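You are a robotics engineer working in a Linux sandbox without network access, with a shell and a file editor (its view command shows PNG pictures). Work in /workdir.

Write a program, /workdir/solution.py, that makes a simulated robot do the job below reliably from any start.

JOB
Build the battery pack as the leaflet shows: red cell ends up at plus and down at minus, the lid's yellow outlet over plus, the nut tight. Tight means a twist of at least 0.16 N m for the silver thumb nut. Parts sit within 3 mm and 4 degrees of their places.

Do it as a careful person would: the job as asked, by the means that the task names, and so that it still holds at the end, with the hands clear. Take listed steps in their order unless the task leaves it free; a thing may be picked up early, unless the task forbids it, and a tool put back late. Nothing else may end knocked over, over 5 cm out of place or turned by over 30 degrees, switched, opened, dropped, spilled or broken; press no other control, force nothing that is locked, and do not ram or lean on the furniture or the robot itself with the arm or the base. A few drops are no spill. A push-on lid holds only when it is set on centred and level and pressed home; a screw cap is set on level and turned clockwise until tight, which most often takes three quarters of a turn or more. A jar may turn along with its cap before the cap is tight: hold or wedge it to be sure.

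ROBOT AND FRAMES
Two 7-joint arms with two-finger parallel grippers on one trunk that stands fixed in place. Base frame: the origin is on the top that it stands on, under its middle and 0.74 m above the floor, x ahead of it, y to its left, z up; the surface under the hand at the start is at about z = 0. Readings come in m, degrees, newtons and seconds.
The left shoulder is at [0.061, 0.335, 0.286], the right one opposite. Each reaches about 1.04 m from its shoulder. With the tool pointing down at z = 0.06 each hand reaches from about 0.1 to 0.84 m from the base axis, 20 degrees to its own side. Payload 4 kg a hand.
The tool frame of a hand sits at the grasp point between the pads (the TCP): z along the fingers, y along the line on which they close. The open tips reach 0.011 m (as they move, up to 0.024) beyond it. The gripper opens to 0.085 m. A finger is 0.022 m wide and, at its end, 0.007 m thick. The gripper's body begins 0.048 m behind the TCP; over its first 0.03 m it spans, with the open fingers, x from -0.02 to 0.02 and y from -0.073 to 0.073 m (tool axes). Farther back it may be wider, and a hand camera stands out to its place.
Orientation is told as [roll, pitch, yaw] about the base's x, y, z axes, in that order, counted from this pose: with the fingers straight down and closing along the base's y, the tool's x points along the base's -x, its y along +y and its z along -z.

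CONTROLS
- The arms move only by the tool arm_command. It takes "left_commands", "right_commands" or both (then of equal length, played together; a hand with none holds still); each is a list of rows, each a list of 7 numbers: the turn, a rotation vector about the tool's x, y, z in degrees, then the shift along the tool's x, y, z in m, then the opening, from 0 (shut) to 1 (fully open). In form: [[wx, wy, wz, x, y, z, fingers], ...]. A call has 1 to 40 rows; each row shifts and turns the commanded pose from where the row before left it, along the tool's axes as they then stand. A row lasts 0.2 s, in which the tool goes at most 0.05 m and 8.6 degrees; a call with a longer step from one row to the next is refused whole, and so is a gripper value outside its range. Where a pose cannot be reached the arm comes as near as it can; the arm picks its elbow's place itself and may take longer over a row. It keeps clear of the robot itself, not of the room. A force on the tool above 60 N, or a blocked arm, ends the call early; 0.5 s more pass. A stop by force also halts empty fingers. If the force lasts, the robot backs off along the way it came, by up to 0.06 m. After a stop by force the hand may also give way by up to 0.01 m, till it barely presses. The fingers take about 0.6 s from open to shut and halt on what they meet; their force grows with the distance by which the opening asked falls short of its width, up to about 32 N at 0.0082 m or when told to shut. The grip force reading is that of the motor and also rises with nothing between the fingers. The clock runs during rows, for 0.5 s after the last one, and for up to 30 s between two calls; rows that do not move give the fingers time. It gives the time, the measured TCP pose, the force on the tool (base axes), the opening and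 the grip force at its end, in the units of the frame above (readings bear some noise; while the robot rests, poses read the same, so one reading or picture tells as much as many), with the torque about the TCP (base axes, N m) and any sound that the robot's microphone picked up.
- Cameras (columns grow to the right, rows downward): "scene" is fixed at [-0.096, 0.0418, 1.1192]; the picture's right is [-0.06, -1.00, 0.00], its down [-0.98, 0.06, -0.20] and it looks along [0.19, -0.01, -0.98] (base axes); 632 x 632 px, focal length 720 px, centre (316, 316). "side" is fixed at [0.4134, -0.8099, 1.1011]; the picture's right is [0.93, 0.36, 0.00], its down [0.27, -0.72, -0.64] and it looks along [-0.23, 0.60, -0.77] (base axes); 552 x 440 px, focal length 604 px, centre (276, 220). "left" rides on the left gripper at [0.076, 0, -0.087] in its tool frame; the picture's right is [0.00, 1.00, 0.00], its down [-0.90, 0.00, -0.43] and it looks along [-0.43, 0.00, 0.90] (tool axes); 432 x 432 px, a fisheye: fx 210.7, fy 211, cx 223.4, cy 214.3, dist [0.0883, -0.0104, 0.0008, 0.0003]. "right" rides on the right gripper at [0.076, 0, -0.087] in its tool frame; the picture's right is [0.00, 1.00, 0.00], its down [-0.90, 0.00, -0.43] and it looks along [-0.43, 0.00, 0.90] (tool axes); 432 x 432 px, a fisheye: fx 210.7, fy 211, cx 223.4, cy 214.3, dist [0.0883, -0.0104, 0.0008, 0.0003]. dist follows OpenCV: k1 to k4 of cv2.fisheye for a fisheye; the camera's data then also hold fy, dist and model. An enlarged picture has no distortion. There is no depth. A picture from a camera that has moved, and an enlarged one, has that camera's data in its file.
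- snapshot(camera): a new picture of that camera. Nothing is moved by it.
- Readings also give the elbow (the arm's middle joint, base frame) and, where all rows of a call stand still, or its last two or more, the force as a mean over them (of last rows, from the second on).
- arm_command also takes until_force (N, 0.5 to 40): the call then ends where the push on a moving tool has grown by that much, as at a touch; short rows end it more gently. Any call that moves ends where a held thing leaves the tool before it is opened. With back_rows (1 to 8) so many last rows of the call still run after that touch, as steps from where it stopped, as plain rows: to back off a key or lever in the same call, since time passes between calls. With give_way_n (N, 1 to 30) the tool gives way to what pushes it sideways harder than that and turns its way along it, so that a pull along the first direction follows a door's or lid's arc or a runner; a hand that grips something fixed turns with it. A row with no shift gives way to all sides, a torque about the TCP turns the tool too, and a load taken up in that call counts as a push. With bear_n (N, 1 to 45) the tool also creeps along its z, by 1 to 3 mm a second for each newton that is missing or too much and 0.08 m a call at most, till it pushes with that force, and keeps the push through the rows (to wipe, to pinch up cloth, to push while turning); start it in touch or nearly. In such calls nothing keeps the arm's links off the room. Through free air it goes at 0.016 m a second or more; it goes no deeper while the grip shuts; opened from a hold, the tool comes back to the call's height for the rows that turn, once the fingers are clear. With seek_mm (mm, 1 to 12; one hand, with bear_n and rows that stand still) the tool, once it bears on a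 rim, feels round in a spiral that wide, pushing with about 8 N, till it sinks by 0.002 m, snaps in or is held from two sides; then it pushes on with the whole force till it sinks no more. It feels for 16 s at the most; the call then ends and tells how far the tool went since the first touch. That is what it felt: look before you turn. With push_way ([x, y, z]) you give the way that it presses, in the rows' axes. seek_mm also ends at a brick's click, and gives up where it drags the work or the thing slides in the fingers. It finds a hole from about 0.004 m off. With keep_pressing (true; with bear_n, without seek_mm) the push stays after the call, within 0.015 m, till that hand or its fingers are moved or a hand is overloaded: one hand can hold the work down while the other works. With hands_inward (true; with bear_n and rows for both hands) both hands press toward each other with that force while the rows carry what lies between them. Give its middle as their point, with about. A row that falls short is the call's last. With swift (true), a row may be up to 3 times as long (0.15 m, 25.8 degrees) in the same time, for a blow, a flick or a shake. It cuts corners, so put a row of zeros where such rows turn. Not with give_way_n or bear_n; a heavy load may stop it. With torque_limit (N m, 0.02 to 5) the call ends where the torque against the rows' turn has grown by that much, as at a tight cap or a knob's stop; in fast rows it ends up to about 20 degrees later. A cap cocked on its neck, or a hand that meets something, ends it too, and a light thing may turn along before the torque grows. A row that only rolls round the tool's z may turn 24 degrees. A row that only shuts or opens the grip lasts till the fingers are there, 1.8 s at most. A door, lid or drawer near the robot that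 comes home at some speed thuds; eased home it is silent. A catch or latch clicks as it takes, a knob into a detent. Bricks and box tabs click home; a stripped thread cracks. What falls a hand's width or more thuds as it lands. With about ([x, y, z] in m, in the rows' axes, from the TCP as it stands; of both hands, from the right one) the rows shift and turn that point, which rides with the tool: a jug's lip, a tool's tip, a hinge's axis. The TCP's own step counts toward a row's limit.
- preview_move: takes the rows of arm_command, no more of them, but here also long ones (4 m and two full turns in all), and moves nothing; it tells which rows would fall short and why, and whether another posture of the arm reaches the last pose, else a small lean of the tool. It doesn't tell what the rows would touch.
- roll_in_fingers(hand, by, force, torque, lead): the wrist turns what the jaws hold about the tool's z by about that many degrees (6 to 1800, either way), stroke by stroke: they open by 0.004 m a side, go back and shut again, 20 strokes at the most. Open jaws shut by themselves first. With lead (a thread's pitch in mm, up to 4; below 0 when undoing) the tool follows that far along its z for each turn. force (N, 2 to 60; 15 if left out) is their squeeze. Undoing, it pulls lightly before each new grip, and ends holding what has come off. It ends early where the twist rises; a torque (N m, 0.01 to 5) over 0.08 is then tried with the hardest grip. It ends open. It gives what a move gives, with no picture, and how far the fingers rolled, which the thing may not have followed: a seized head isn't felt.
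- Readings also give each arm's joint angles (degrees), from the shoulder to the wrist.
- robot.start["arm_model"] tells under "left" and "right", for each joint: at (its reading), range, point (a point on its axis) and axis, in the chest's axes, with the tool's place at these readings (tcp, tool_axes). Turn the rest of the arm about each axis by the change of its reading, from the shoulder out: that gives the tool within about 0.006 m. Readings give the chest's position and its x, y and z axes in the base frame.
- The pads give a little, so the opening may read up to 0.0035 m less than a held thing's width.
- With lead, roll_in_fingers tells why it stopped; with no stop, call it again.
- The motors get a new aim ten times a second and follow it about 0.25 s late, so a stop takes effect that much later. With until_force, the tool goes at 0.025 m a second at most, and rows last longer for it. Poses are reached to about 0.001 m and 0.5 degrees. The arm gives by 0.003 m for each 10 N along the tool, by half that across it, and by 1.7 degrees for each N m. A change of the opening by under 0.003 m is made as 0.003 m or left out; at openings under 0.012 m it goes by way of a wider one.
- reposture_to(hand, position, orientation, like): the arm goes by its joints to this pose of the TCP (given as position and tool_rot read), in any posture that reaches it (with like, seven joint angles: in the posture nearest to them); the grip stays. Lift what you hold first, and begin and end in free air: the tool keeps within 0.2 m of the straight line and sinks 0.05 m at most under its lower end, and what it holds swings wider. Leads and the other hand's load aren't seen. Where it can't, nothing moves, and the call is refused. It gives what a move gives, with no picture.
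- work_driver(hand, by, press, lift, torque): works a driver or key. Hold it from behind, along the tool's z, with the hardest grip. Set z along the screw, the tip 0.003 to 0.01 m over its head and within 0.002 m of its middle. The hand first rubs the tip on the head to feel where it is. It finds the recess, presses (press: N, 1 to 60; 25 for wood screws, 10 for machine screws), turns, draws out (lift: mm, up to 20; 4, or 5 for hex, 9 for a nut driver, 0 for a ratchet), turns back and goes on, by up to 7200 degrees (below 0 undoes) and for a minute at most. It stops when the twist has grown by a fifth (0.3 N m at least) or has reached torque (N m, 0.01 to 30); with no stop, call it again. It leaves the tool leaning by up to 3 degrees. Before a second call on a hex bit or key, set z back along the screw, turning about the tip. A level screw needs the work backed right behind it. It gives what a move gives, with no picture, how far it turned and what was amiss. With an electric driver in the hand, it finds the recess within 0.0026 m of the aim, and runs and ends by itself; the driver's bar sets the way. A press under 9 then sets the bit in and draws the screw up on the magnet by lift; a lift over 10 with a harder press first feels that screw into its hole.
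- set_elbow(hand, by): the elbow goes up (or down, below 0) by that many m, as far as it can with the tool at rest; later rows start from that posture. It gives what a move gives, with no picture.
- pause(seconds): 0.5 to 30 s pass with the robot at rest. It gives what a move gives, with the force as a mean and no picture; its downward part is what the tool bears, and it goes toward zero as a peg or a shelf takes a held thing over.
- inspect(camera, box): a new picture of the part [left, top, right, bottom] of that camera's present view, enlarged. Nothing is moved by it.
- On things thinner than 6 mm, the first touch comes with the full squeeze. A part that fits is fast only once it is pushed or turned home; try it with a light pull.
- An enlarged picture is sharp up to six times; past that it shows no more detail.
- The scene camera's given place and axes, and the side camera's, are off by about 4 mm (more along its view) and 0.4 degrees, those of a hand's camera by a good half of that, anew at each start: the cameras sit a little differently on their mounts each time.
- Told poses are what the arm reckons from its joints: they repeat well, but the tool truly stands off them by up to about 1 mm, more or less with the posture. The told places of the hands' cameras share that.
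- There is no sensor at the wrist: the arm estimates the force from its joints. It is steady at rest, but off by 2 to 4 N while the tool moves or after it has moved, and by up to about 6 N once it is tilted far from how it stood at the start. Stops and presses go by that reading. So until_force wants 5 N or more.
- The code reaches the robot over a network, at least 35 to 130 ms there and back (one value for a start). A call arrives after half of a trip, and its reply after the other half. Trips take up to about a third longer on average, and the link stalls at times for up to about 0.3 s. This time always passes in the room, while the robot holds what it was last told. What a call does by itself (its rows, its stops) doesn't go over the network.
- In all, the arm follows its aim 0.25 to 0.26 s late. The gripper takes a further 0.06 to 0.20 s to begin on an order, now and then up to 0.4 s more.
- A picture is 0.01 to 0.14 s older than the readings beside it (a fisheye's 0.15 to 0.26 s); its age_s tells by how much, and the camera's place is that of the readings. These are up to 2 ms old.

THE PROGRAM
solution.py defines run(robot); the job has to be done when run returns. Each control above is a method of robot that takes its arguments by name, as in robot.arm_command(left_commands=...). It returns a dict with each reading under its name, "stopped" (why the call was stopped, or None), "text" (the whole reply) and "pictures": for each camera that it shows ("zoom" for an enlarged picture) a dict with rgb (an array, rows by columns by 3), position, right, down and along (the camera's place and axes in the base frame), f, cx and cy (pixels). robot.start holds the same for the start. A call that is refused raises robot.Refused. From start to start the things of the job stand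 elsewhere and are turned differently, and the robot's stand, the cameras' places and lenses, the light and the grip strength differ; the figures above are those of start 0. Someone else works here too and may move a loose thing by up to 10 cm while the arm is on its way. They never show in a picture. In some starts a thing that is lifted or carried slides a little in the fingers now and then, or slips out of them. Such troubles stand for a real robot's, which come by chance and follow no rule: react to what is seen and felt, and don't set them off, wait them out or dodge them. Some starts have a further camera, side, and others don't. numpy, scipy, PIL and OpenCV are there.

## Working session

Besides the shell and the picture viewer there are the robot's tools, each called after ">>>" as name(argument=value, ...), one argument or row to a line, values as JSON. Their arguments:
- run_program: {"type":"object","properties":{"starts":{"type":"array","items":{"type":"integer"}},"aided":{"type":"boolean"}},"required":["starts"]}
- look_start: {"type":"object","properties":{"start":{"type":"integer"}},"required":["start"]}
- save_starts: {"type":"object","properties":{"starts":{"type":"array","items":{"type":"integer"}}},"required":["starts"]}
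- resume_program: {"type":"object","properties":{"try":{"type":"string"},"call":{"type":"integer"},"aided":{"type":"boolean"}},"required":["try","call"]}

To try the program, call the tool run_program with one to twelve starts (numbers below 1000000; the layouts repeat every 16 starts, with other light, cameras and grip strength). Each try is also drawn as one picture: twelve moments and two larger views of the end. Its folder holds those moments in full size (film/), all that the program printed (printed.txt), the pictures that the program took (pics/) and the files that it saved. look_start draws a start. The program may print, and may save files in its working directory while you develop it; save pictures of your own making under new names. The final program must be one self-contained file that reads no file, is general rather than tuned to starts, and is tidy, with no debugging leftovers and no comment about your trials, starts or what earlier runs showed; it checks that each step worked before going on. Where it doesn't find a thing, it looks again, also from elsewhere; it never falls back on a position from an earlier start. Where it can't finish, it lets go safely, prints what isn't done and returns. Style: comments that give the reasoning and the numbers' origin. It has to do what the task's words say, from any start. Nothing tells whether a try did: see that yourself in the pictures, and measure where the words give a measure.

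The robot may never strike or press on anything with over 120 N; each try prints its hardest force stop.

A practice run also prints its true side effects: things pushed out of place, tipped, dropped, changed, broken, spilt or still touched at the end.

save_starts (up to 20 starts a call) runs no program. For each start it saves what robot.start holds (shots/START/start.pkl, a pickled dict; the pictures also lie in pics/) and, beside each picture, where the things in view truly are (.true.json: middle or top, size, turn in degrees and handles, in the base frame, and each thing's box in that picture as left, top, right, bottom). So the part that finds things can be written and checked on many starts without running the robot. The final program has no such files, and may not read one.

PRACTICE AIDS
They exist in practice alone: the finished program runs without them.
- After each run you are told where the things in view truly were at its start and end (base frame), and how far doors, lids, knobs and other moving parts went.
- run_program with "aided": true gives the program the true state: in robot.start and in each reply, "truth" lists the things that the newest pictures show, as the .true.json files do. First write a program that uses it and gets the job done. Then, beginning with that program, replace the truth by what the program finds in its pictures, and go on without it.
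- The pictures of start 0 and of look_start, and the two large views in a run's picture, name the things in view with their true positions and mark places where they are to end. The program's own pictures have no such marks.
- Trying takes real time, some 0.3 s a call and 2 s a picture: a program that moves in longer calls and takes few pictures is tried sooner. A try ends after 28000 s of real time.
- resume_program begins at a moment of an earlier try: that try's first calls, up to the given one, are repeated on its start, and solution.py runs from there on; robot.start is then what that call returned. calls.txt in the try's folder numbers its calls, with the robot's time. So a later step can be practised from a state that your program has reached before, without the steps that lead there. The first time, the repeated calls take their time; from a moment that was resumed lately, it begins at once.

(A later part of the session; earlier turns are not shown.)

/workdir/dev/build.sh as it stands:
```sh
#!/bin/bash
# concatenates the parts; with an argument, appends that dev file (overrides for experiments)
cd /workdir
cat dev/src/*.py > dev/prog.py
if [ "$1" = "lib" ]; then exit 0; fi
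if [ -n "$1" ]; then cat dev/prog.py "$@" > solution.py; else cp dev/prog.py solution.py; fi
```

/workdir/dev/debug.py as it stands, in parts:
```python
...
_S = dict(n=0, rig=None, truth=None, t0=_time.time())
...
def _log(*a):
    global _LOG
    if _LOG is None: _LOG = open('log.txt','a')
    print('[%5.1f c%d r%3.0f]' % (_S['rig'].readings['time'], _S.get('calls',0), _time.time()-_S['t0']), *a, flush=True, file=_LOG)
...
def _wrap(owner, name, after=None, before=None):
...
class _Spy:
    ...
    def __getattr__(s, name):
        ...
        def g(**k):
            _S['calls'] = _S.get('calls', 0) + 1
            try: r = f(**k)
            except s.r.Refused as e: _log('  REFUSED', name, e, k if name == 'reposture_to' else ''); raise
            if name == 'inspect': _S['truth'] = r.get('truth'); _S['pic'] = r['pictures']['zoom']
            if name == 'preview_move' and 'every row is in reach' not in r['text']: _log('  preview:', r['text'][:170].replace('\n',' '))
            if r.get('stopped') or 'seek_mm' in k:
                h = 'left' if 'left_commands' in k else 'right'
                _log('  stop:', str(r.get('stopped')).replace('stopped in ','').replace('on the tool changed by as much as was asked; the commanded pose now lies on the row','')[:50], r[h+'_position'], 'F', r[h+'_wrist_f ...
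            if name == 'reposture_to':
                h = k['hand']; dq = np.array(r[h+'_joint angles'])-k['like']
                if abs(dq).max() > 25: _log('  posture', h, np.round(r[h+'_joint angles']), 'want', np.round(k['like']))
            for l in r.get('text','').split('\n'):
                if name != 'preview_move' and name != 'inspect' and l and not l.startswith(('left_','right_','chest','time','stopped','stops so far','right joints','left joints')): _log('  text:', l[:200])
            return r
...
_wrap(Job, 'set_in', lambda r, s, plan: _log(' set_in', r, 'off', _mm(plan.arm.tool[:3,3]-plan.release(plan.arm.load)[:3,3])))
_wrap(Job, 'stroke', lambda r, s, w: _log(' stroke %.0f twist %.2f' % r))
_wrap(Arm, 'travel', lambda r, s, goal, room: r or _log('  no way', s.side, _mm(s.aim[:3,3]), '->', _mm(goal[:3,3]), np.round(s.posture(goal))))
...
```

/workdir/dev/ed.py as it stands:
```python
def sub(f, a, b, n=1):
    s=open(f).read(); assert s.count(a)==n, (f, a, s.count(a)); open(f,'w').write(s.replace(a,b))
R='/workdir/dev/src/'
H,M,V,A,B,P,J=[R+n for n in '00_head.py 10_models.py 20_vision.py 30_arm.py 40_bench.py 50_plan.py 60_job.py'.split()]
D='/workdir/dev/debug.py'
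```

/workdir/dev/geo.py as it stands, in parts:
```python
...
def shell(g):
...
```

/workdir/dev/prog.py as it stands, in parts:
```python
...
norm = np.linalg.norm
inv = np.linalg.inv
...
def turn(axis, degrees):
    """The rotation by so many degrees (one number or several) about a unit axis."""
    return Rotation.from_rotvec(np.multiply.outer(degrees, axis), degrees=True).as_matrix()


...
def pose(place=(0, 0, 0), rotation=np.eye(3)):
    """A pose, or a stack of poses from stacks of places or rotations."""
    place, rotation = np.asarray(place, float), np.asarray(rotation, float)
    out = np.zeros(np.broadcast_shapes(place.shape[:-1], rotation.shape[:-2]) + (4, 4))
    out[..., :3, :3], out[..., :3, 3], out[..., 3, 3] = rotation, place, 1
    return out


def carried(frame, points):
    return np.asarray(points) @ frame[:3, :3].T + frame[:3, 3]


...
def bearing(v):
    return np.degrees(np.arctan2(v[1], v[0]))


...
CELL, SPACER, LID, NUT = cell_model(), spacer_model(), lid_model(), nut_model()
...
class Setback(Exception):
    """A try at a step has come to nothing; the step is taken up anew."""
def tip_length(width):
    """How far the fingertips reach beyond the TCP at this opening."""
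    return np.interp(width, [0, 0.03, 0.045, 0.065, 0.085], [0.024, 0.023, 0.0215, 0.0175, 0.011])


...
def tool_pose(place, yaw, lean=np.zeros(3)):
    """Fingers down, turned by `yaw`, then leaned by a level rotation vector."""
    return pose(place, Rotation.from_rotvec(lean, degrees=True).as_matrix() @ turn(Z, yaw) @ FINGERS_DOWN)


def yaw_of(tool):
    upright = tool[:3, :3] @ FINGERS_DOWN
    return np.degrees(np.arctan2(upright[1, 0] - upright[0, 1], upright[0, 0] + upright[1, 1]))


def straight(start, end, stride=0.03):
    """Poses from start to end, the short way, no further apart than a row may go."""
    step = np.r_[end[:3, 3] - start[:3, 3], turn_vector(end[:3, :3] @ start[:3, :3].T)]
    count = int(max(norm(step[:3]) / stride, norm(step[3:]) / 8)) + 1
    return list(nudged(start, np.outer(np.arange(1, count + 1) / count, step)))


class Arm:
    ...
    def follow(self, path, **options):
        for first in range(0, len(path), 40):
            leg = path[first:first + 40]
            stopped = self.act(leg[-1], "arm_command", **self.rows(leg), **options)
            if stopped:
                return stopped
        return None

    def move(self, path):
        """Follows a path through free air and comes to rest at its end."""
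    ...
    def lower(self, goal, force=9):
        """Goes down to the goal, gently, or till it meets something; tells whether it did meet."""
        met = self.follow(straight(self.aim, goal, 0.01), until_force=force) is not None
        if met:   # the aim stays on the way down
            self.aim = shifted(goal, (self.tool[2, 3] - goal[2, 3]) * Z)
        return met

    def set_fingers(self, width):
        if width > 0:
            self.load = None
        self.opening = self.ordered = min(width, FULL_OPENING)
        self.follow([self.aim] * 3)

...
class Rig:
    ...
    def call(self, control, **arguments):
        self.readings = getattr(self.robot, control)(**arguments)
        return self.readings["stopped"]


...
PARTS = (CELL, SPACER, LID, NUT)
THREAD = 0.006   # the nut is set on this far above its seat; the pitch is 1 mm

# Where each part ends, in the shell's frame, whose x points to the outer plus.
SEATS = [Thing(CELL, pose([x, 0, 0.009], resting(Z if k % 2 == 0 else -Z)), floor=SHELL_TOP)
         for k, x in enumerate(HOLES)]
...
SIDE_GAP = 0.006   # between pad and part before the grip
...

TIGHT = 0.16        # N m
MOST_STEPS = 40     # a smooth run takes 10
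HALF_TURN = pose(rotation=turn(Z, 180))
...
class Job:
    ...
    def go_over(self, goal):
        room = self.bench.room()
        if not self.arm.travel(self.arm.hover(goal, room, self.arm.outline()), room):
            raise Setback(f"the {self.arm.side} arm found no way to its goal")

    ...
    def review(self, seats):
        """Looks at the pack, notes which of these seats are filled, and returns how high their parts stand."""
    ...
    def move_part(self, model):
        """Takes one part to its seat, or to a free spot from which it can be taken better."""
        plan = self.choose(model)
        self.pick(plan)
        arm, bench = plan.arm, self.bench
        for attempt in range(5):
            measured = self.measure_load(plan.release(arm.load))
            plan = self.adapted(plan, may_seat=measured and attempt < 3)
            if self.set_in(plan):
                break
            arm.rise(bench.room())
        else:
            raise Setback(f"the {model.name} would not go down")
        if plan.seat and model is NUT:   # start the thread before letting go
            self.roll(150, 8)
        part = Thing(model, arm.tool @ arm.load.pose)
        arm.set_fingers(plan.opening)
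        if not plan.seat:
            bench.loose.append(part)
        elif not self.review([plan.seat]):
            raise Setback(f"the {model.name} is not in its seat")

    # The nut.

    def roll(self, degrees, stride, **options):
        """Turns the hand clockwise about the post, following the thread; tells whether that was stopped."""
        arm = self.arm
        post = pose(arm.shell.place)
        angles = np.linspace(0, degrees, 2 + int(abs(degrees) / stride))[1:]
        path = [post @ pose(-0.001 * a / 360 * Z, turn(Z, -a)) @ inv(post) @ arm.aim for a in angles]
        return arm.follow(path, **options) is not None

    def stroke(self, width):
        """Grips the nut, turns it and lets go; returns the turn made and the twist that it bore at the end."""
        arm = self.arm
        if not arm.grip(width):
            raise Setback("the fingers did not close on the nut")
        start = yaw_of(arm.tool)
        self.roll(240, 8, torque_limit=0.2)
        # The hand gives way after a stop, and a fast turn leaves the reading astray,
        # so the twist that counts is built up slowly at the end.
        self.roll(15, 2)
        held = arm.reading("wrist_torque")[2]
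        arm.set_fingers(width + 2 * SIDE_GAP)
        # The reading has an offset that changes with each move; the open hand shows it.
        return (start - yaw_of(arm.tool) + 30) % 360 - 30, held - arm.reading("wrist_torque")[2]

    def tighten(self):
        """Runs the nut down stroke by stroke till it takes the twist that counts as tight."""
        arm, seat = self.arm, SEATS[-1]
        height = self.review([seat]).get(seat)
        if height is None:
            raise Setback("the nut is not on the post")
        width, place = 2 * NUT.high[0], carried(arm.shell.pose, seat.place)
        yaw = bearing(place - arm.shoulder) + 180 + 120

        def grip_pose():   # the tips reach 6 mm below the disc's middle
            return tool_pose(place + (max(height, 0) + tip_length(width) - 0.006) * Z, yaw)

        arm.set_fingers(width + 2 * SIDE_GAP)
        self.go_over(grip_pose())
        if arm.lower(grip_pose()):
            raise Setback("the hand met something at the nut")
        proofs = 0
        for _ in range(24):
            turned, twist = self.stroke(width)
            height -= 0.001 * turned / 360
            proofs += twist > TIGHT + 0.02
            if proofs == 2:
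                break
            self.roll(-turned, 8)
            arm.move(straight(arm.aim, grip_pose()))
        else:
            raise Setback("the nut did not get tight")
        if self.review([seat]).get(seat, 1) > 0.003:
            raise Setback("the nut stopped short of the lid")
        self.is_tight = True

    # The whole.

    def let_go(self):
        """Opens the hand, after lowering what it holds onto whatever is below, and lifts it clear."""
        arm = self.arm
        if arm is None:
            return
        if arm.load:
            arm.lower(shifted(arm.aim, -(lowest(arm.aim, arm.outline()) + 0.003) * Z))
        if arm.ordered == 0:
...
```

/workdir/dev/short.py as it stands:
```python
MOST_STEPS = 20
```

```bash
cd /workdir; cat runs/022*/printed.txt | cut -c1-330 | sed 's/the twist at the wrist rose to the torque asked for/ROSE/g'
```

```text
start [84.0] [ 0.1987 -0.58    0.1147] [-42.5  16.6  23.  132.2 -11.9  32.9  29.3]
rest [-0.01, 0.01, 0.0, 0.0, 0.0, 0.01, 0.0, 0.01]
0.1 ['fingers rolled: 176.0', 'strokes: 3', 'stopped: ROSE'] ROSE [-109.0] z [0.1995, -0.5804, 0.1144] w 0.0376 yaw [0.1, -0.3, -1.6] dt 27.4
0.1 ['fingers rolled: 2.0', 'strokes: 2', 'stopped: ROSE'] ROSE [-115.0] z [0.1995, -0.5805, 0.1144] w 0.0376 yaw [0.0, -0.2, -7.9] dt 12.9
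0.1 ['fingers rolled: 2.0', 'strokes: 2', 'stopped: ROSE'] ROSE [-118.0] z [0.1995, -0.5806, 0.1144] w 0.0376 yaw [0.0, -0.2, -12.0] dt 12.7
0.13 ['fingers rolled: 2.0', 'strokes: 2', 'stopped: ROSE'] ROSE [-122.0] z [0.1996, -0.5806, 0.1142] w 0.0376 yaw [0.0, -0.3, -17.0] dt 13.1
0.13 ['fingers rolled: 2.0', 'strokes: 2', 'stopped: ROSE'] ROSE [-126.0] z [0.1996, -0.5805, 0.1141] w 0.0376 yaw [0.0, -0.3, -20.9] dt 12.8
0.16 ['fingers rolled: 2.0', 'strokes: 2', 'stopped: ROSE'] ROSE [-130.0] z [0.1996, -0.5808, 0.1141] w 0.0376 yaw [-0.1, -0.2, -25.5] dt 12.2
0.16 ['fingers rolled: 2.0', 'strokes: 2', 'stopped: ROSE'] ROSE [-134.0] z [0.1999, -0.5809, 0.114] w 0.0376 yaw [0.0, -0.3, -29.7] dt 12.7
0.2 ['fingers rolled: 2.0', 'strokes: 2', 'stopped: ROSE'] ROSE [-138.0] z [0.1995, -0.5811, 0.1141] w 0.0376 yaw [0.0, -0.2, -34.5] dt 12.8
0.2 ['fingers rolled: 2.0', 'strokes: 2', 'stopped: ROSE'] ROSE [-142.0] z [0.1994, -0.5808, 0.1141] w 0.0376 yaw [-0.1, -0.3, -38.5] dt 12.8
0.2 ['fingers rolled: 2.0', 'strokes: 2', 'stopped: ROSE'] ROSE [-144.0] z [0.1991, -0.5806, 0.114] w 0.0376 yaw [-0.1, -0.2, -41.3] dt 12.7
0.25 ['fingers rolled: 2.0', 'strokes: 2', 'stopped: ROSE'] ROSE [-147.0] z [0.1991, -0.5807, 0.114] w 0.0376 yaw [0.0, -0.2, -45.0] dt 12.8
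0.25 ['fingers rolled: 29.0', 'strokes: 2', 'stopped: ROSE'] ROSE [-148.0] z [0.1985, -0.5795, 0.1139] w 0.0376 yaw [-0.3, -0.3, -75.7] dt 14.5
0.25 ['fingers rolled: 27.0', 'strokes: 2', 'stopped: ROSE'] ROSE [-149.0] z [0.199, -0.5793, 0.114] w 0.0376 yaw [-0.1, -0.4, -106.2] dt 14.7
0.3 ['fingers rolled: 240.0', 'strokes: 3'] None [-151.0] z [0.1995, -0.5797, 0.116] w 0.0376 yaw [-0.3, 0.1, 13.7] dt 32.9
0.3 ['fingers rolled: 240.0', 'strokes: 3'] None [-153.0] z [0.199, -0.58, 0.1171] w 0.0376 yaw [-0.5, 0.0, -46.1] dt 24.4
0.35 ['fingers rolled: 240.0', 'strokes: 2'] None [-154.0] z [0.1989, -0.579, 0.1185] w 0.0369 yaw [-0.3, -0.9, -105.7] dt 24.2
0.35 ['fingers rolled: 240.0', 'strokes: 3'] None [-156.0] z [0.1985, -0.5797, 0.1192] w 0.0376 yaw [-0.6, 0.4, 14.4] dt 34.9
```

```bash
cd /workdir; cp -r dev/src dev/src_v2; python3 - <<'EOF'
import sys; sys.path.insert(0,'dev')
from ed import *
s=open(J).read()
a=s.index("    # The nut.\n"); b=s.index("    # The whole.\n")
new='''    # The nut.

    def start_thread(self):
        """Turns the held nut clockwise about the post, by enough for it to stay on."""
        post, aim = pose(self.arm.shell.place), self.arm.aim
        self.arm.follow([post @ pose(-PITCH * a / 360 * Z, turn(Z, -a)) @ inv(post) @ aim for a in range(8, 160, 8)])

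    def turn_nut(self, height, degrees, torque):
        """Rolls the nut, which stands so high over its seat; tells whether the twist rose to the torque."""
        arm, width = self.arm, 2 * NUT.high[0]
        # The tips reach 6 mm below the disc's middle, which leaves 4.5 mm to the lid.
        place = carried(arm.shell.pose, SEATS[-1].place) + (height + tip_length(width) - 0.006) * Z
        arm.set_fingers(width + 2 * SIDE_GAP)
        if norm(arm.aim[:3, 3] - place) < 0.008:
            arm.move(straight(arm.aim, tool_pose(place, yaw_of(arm.aim))))
        else:
            grip = tool_pose(place, bearing(place - arm.shoulder) + 180 + 60)
            self.go_over(grip)
            if arm.lower(grip):
                raise Setback("the hand met something at the nut")
        stopped = self.rig.call("roll_in_fingers", hand=arm.side, by=degrees, force=60, torque=torque,
                                lead=np.copysign(1000 * PITCH, degrees))
        arm.aim = arm.tool
        return stopped is not None and "twist" in stopped

    def nut_height(self):
        height = self.review(SEATS[-1:]).get(SEATS[-1])
        if height is None:
            raise Setback("the nut is not on the post")
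        return max(height, 0)

    def tighten(self):
        """Runs the nut down, in two goes or more, and pulls it tight."""
        before = self.nut_height()
        is_stiff = self.turn_nut(before, 1260, PROOF)
        height = self.nut_height()
        if not is_stiff:
            if height > before - PITCH:
                raise Setback("the nut does not go down")
        elif height > 0.002:   # it may be cross-threaded: back to the thread's start
            self.turn_nut(height, -360 * max(1, (THREAD - height) / PITCH), 1)
            raise Setback("the nut stopped short of the lid")
        else:
            # The wrist feels the twist somewhat early, so it is asked for about twice what is
            # needed. Weak pads slip before that; the proof shows that the nut bears enough.
            for torque in (0.3, 0.3, 0.3):
                self.turn_nut(0, 60, torque)
            if not self.turn_nut(0, 60, PROOF):
                raise Setback("the nut does not bear the twist")
            self.is_tight = self.nut_height() < 0.002

'''
open(J,'w').write(s[:a]+new+s[b:])
sub(J,"""        if plan.seat and model is NUT:   # start the thread before letting go
            self.roll(150, 8)
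""","""        if plan.seat and model is NUT:
            self.start_thread()
""")
sub(J,"TIGHT = 0.16        # N m\n","PROOF = 0.2         # N m; a quarter more than the 0.16 that count as tight\n")
sub(B,"THREAD = 0.006   # the nut is set on this far above its seat; the pitch is 1 mm\n","THREAD = 0.006   # the nut is set on this far above its seat\nPITCH = 0.001    # of the 6 mm post's thread\n")
sub(D,"_wrap(Job, 'stroke', lambda r, s, w: _log(' stroke %.0f twist %.2f' % r))",
"""def _turned(r, s, h, deg, torque):
    q = s.rig.readings; yaw = None
    if _S['truth'] is not None:
        yaw = [(t['yaw'], t['centre'][2], t['tilt']) for t in s.rig.robot.r.inspect(camera=s.arm.side, box=[150,200,300,350])['truth'] if 'thumb' in t['name']]; _S['calls'] += 1
    _log(' turn_nut h%.1f by %.0f torque %.2f ->' % (h*1000, deg, torque), r, q.get('fingers rolled'), q.get('strokes'), yaw, q[s.arm.side+'_position'], q[s.arm.side+'_joint angles'])
_wrap(Job, 'turn_nut', _turned)""")
sub(D,"('left_','right_','chest','time','stopped','stops so far','right joints','left joints')","('left_','right_','chest','time','stopped','stops so far','right joints','left joints','fingers rolled','strokes')")
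EOF
echo "RESUME=('020_start3',258)" > dev/res.py; dev/build.sh dev/debug.py dev/short.py dev/res.py
```

```text
(no output)
```

>>> resume_program(
  try="020_start3",
  call=258,
  aided=true,
)

```text
start 3: the program ran to its end; ended at 752 s after 56 calls; force stops 0; side effects: none; picture: runs/023_start3/film.png
truly, at the start (base frame, m): 
truly, at the end (base frame, m): green cell middle [0.199, -0.597, 0.043], turned 168.0 degrees; green cell middle [0.199, -0.563, 0.043], turned -17.0 degrees; green cell middle [0.199, -0.538, 0.043], turned -151.0 degrees; green cell middle [0.199, -0.622, 0.043], turned 19.0 degrees; blue cell spacer middle [0.199, -0.58, 0.062], turned -90.0 degrees; black contact lid middle [0.199, -0.58, 0.083], turned -90.0 degrees; silver thumb nut middle [0.199, -0.58, 0.094], turned -148.0 degrees; wound stator middle [0.179, -0.07, 0.016], turned -90.0 degrees; leaflet middle [0.488, 0.04, 0.133], turned -90.0 degrees; spring clamp middle [0.481, 0.589, 0.013], turned 125.0 degrees; ball bearing middle [0.274, 0.36, 0.024], turned -90.0 degrees; gold shaft nut middle [0.274, 0.31, 0.028], turned 90.0 degrees; wooden cell rack middle [0.233, -0.343, 0.015], turned -99.0 degrees; bearing peg board middle [0.274, 0.31, 0.013], turned -90.0 degrees
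The pack is built and the nut is tight.
```

```bash
cd /workdir; cut -c1-230 runs/023_start3/log.txt
```

```text
[456.2 c258 r133] STEP filled [0, 1, 2, 3, 4, 5, 6] loose l0.52(257,-326,14)
[458.4 c261 r134]  seat v1 nut h=5.1 m0.95 | true [0.199, -0.58, 0.099] tilt 0 yaw 102.0
[541.5 c267 r187]  turn_nut h5.1 by 1260 torque 0.20 -> False 1030.0 6 [(153.0, 0.097, 0)] [0.1984, -0.5803, 0.1156] [-3.6, 55.4, 100.1, 133.2, -57.9, 73.3, -175.5]
[564.6 c274 r193]  seat v2 nut h=2.8 m0.70 | true [0.199, -0.58, 0.097] tilt 0 yaw 153.0
[564.6 c274 r193] STEP filled [0, 1, 2, 3, 4, 5, 6] loose l0.52(257,-326,14)
[567.0 c277 r194]  seat v3 nut h=2.3 m0.70 | true [0.199, -0.58, 0.097] tilt 0 yaw 153.0
[574.7 c282 r272]   stop: the twist at the wrist rose to the torque asked fo [0.1984, -0.5802, 0.1128] F [-0.4, -0.7, 0.3] T [-0.11, -0.14, -0.12] w 0.0372
[653.9 c283 r273]  turn_nut h2.3 by 1260 torque 0.20 -> True 992.0 7 [(-129.0, 0.094, 0)] [0.1984, -0.5802, 0.1128] [-4.8, 37.2, 82.5, 133.7, -49.6, 52.3, -113.7]
[663.2 c288 r276]  seat v4 nut h=0.4 m0.79 | true [0.199, -0.58, 0.094] tilt 0 yaw -129.0
[693.9 c294 r291]  turn_nut h0.0 by 60 torque 0.30 -> False 60.0 2 [(-141.0, 0.094, 0)] [0.1988, -0.5796, 0.1136] [-51.3, 16.4, 12.2, 131.8, -6.7, 32.5, 25.4]
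[704.7 c298 r299]  turn_nut h0.0 by 60 torque 0.30 -> False 60.0 1 [(-144.0, 0.094, 0)] [0.1986, -0.5802, 0.1134] [-36.2, 17.6, 30.6, 132.2, -15.8, 33.6, -24.7]
[707.3 c301 r310]   stop: the twist at the wrist rose to the torque asked fo [0.1988, -0.5804, 0.113] F [0.4, -2.1, -1.1] T [0.17, 0.0, -0.05] w 0.0376
[721.8 c302 r311]  turn_nut h0.0 by 60 torque 0.30 -> True 31.0 2 [(-149.0, 0.094, 0)] [0.1988, -0.5804, 0.113] [-35.9, 17.7, 31.3, 132.3, -16.5, 33.4, -26.6]
[724.4 c305 r319]   stop: the twist at the wrist rose to the torque asked fo [0.1984, -0.5798, 0.1138] F [2.3, -1.9, 0.6] T [-0.02, 0.39, -0.15] w 0.0369
[737.2 c306 r319]  turn_nut h0.0 by 60 torque 0.20 -> True 2.0 2 [(-148.0, 0.094, 0)] [0.1984, -0.5798, 0.1138] [-34.7, 17.7, 32.6, 132.4, -16.9, 33.7, -30.4]
[744.0 c311 r322]  seat v5 nut h=0.7 m0.79 | true [0.199, -0.58, 0.094] tilt 0 yaw -148.0
[752.1 c314 r324] END
```

```bash
cd /workdir
dev/build.sh dev/debug.py dev/short.py
```

```text
(no output)
```

>>> run_program(
  starts=[23,26,28,31,16],
  aided=true,
)

```text
start 23: the program ran to its end; ended at 708 s after 294 calls; force stops 0; side effects: none; picture: runs/024_start23/film.png
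truly, at the start (base frame, m): green cell middle [0.19, 0.181, 0.035], turned 146.0 degrees; green cell middle [0.416, 0.288, 0.041], turned 64.0 degrees; green cell middle [0.376, 0.206, 0.041], turned 64.0 degrees; green cell middle [0.355, 0.164, 0.041], turned 64.0 degrees; blue cell spacer middle [0.21, -0.113, 0.006], turned -84.0 degrees; black contact lid middle [0.37, -0.142, 0.011], turned -9.0 degrees; silver thumb nut middle [0.211, 0.05, 0.008], turned 2.0 degrees; leaflet middle [0.575, -0.047, 0.133], turned -90.0 degrees; white pack shell middle [0.299, 0.02, 0.049], turned -90.0 degrees; wooden cell rack middle [0.386, 0.226, 0.015], turned -116.0 degrees; leaflet middle [0.588, 0.64, 0.133], turned -90.0 degrees; wound stator middle [0.279, 0.53, 0.016], turned -90.0 degrees
truly, at the end (base frame, m): green cell middle [0.299, 0.062, 0.043], turned 102.0 degrees; green cell middle [0.3, -0.022, 0.043], turned -31.0 degrees; green cell middle [0.3, 0.003, 0.043], turned 17.0 degrees; green cell middle [0.299, 0.038, 0.043], turned 62.0 degrees; blue cell spacer middle [0.299, 0.021, 0.062], turned -89.0 degrees; black contact lid middle [0.3, 0.02, 0.083], turned -89.0 degrees; silver thumb nut middle [0.299, 0.02, 0.094], turned -9.0 degrees; wound stator middle [0.279, 0.53, 0.016], turned -90.0 degrees; leaflet middle [0.588, 0.64, 0.133], turned -90.0 degrees; red motor bell middle [0.279, 0.85, 0.024], turned -70.0 degrees; ball bearing middle [0.374, 0.86, 0.024], turned -90.0 degrees
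The pack is built and the nut is tight.

start 26: the program ran to its end; ended at 907 s after 431 calls; force stops 0; side effects: none; picture: runs/024_start26/film.png
truly, at the start (base frame, m): 
truly, at the end (base frame, m): green cell middle [0.249, -0.048, 0.043], turned 10.0 degrees; green cell middle [0.249, -0.073, 0.043], turned 105.0 degrees; green cell middle [0.249, 0.011, 0.043], turned -140.0 degrees; green cell middle [0.249, -0.013, 0.043], turned 93.0 degrees; blue cell spacer middle [0.249, -0.031, 0.062], turned -90.0 degrees; black contact lid middle [0.423, -0.036, 0.008], turned -89.0 degrees; silver thumb nut middle [0.116, 0.095, 0.008], turned -50.0 degrees; wound stator middle [0.229, 0.48, 0.016], turned -90.0 degrees; leaflet middle [0.538, 0.59, 0.133], turned -90.0 degrees; ball bearing middle [0.324, 0.81, 0.024], turned -90.0 degrees; red motor bell middle [0.229, 0.8, 0.024], turned -70.0 degrees; gold shaft nut middle [0.324, 0.86, 0.028], turned 90.0 degrees
Setback: the lid slipped out of the fingers
Setback: the left arm found no way to its goal
Setback: the left arm found no way to its goal
Setback: the left arm found no way to its goal
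Setback: the lid slipped out of the fingers
Setback: no lid can be taken
Setback: no lid can be taken
Setback: no lid can be taken
Setback: no lid can be taken
Setback: no lid can be taken
Setback: no lid can be taken
Setback: no lid can be taken
Not done: 1 x lid not in place; 1 x nut not in place; the nut not tightened

start 28: the program ran to its end; ended at 848 s after 372 calls; force stops 0; side effects: none; picture: runs/024_start28/film.png
truly, at the start (base frame, m): green cell middle [0.202, 0.23, 0.035], turned 105.0 degrees; green cell middle [0.326, 0.281, 0.041], turned 96.0 degrees; green cell middle [0.439, 0.082, 0.035], turned -34.0 degrees; green cell middle [0.34, 0.144, 0.041], turned 96.0 degrees; blue cell spacer middle [0.227, -0.155, 0.006], turned -102.0 degrees; black contact lid middle [0.354, -0.22, 0.011], turned -88.0 degrees; silver thumb nut middle [0.145, 0.164, 0.008], turned -12.0 degrees; white pack shell middle [0.299, 0.02, 0.049], turned -90.0 degrees; leaflet middle [0.61, -0.081, 0.133], turned -88.0 degrees; wooden cell rack middle [0.333, 0.212, 0.015], turned -84.0 degrees; wound stator middle [0.279, 0.53, 0.016], turned -90.0 degrees; leaflet middle [0.588, 0.64, 0.133], turned -90.0 degrees
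truly, at the end (base frame, m): green cell middle [0.299, 0.062, 0.043], turned 124.0 degrees; green cell middle [0.3, -0.022, 0.043], turned 145.0 degrees; green cell middle [0.299, 0.003, 0.043], turned -101.0 degrees; green cell middle [0.299, 0.038, 0.043], turned 144.0 degrees; blue cell spacer middle [0.299, 0.02, 0.062], turned -89.0 degrees; black contact lid middle [0.299, 0.02, 0.083], turned -89.0 degrees; silver thumb nut middle [0.299, 0.02, 0.094], turned -50.0 degrees; wound stator middle [0.279, 0.53, 0.016], turned -90.0 degrees; leaflet middle [0.588, 0.64, 0.133], turned -90.0 degrees
Setback: the cell slipped out of the fingers
Setback: the cell slipped out of the fingers
Setback: the spacer slipped out of the fingers
The pack is built and the nut is tight.

start 31: the program ran to its end; ended at 749 s after 319 calls; force stops 0; side effects: none; picture: runs/024_start31/film.png
truly, at the start (base frame, m): 
truly, at the end (base frame, m): green cell middle [0.299, 0.002, 0.043], turned 146.0 degrees; green cell middle [0.299, -0.022, 0.043], turned 33.0 degrees; green cell middle [0.299, 0.061, 0.043], turned 163.0 degrees; green cell middle [0.299, 0.037, 0.043], turned 19.0 degrees; blue cell spacer middle [0.299, 0.02, 0.062], turned -90.0 degrees; black contact lid middle [0.299, 0.019, 0.083], turned -90.0 degrees; silver thumb nut middle [0.299, 0.02, 0.094], turned -28.0 degrees; wound stator middle [0.279, 0.53, 0.016], turned -90.0 degrees; leaflet middle [0.588, 0.64, 0.133], turned -90.0 degrees; red motor bell middle [0.279, 0.85, 0.024], turned -70.0 degrees
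Setback: the cell slipped out of the fingers
The pack is built and the nut is tight.

start 16: the program ran to its end; ended at 718 s after 380 calls; force stops 0; side effects: none; picture: runs/024_start16/film.png
truly, at the start (base frame, m): green cell middle [0.386, 0.209, 0.035], turned 85.0 degrees; green cell middle [0.254, 0.226, 0.041], turned 96.0 degrees; green cell middle [0.264, 0.135, 0.041], turned 96.0 degrees; green cell middle [0.269, 0.089, 0.041], turned 96.0 degrees; blue cell spacer middle [0.075, -0.164, 0.006], turned -108.0 degrees; black contact lid middle [0.288, -0.185, 0.011], turned -60.0 degrees; silver thumb nut middle [0.045, 0.177, 0.008], turned -47.0 degrees; leaflet middle [0.504, -0.046, 0.133], turned -94.0 degrees; white pack shell middle [0.199, 0.02, 0.049], turned -90.0 degrees; leaflet middle [0.487, 0.64, 0.133], turned -90.0 degrees; wooden cell rack middle [0.261, 0.157, 0.015], turned -84.0 degrees; wound stator middle [0.179, 0.53, 0.016], turned -90.0 degrees
truly, at the end (base frame, m): green cell middle [0.199, 0.003, 0.043], turned 18.0 degrees; green cell middle [0.199, -0.022, 0.043], turned 34.0 degrees; green cell middle [0.199, 0.062, 0.043], turned 18.0 degrees; green cell middle [0.199, 0.038, 0.043], turned 75.0 degrees; blue cell spacer middle [0.199, 0.02, 0.062], turned -90.0 degrees; black contact lid middle [0.199, 0.02, 0.083], turned -90.0 degrees; silver thumb nut middle [0.045, 0.177, 0.008], turned -47.0 degrees; leaflet middle [0.487, 0.64, 0.133], turned -90.0 degrees; wound stator middle [0.179, 0.53, 0.016], turned -90.0 degrees; ball bearing middle [0.274, 0.86, 0.024], turned -90.0 degrees
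Setback: the spacer is no longer where it was
Setback: the right arm found no way to its goal
Setback: the right arm found no way to its goal
Setback: the right arm found no way to its goal
Setback: the right arm found no way to its goal
Setback: the right arm found no way to its goal
Setback: the right arm found no way to its goal
Setback: the right arm found no way to its goal
Setback: the right arm found no way to its goal
Setback: the right arm found no way to its goal
Setback: the right arm found no way to its goal
Not done: 1 x nut not in place; the nut not tightened
```

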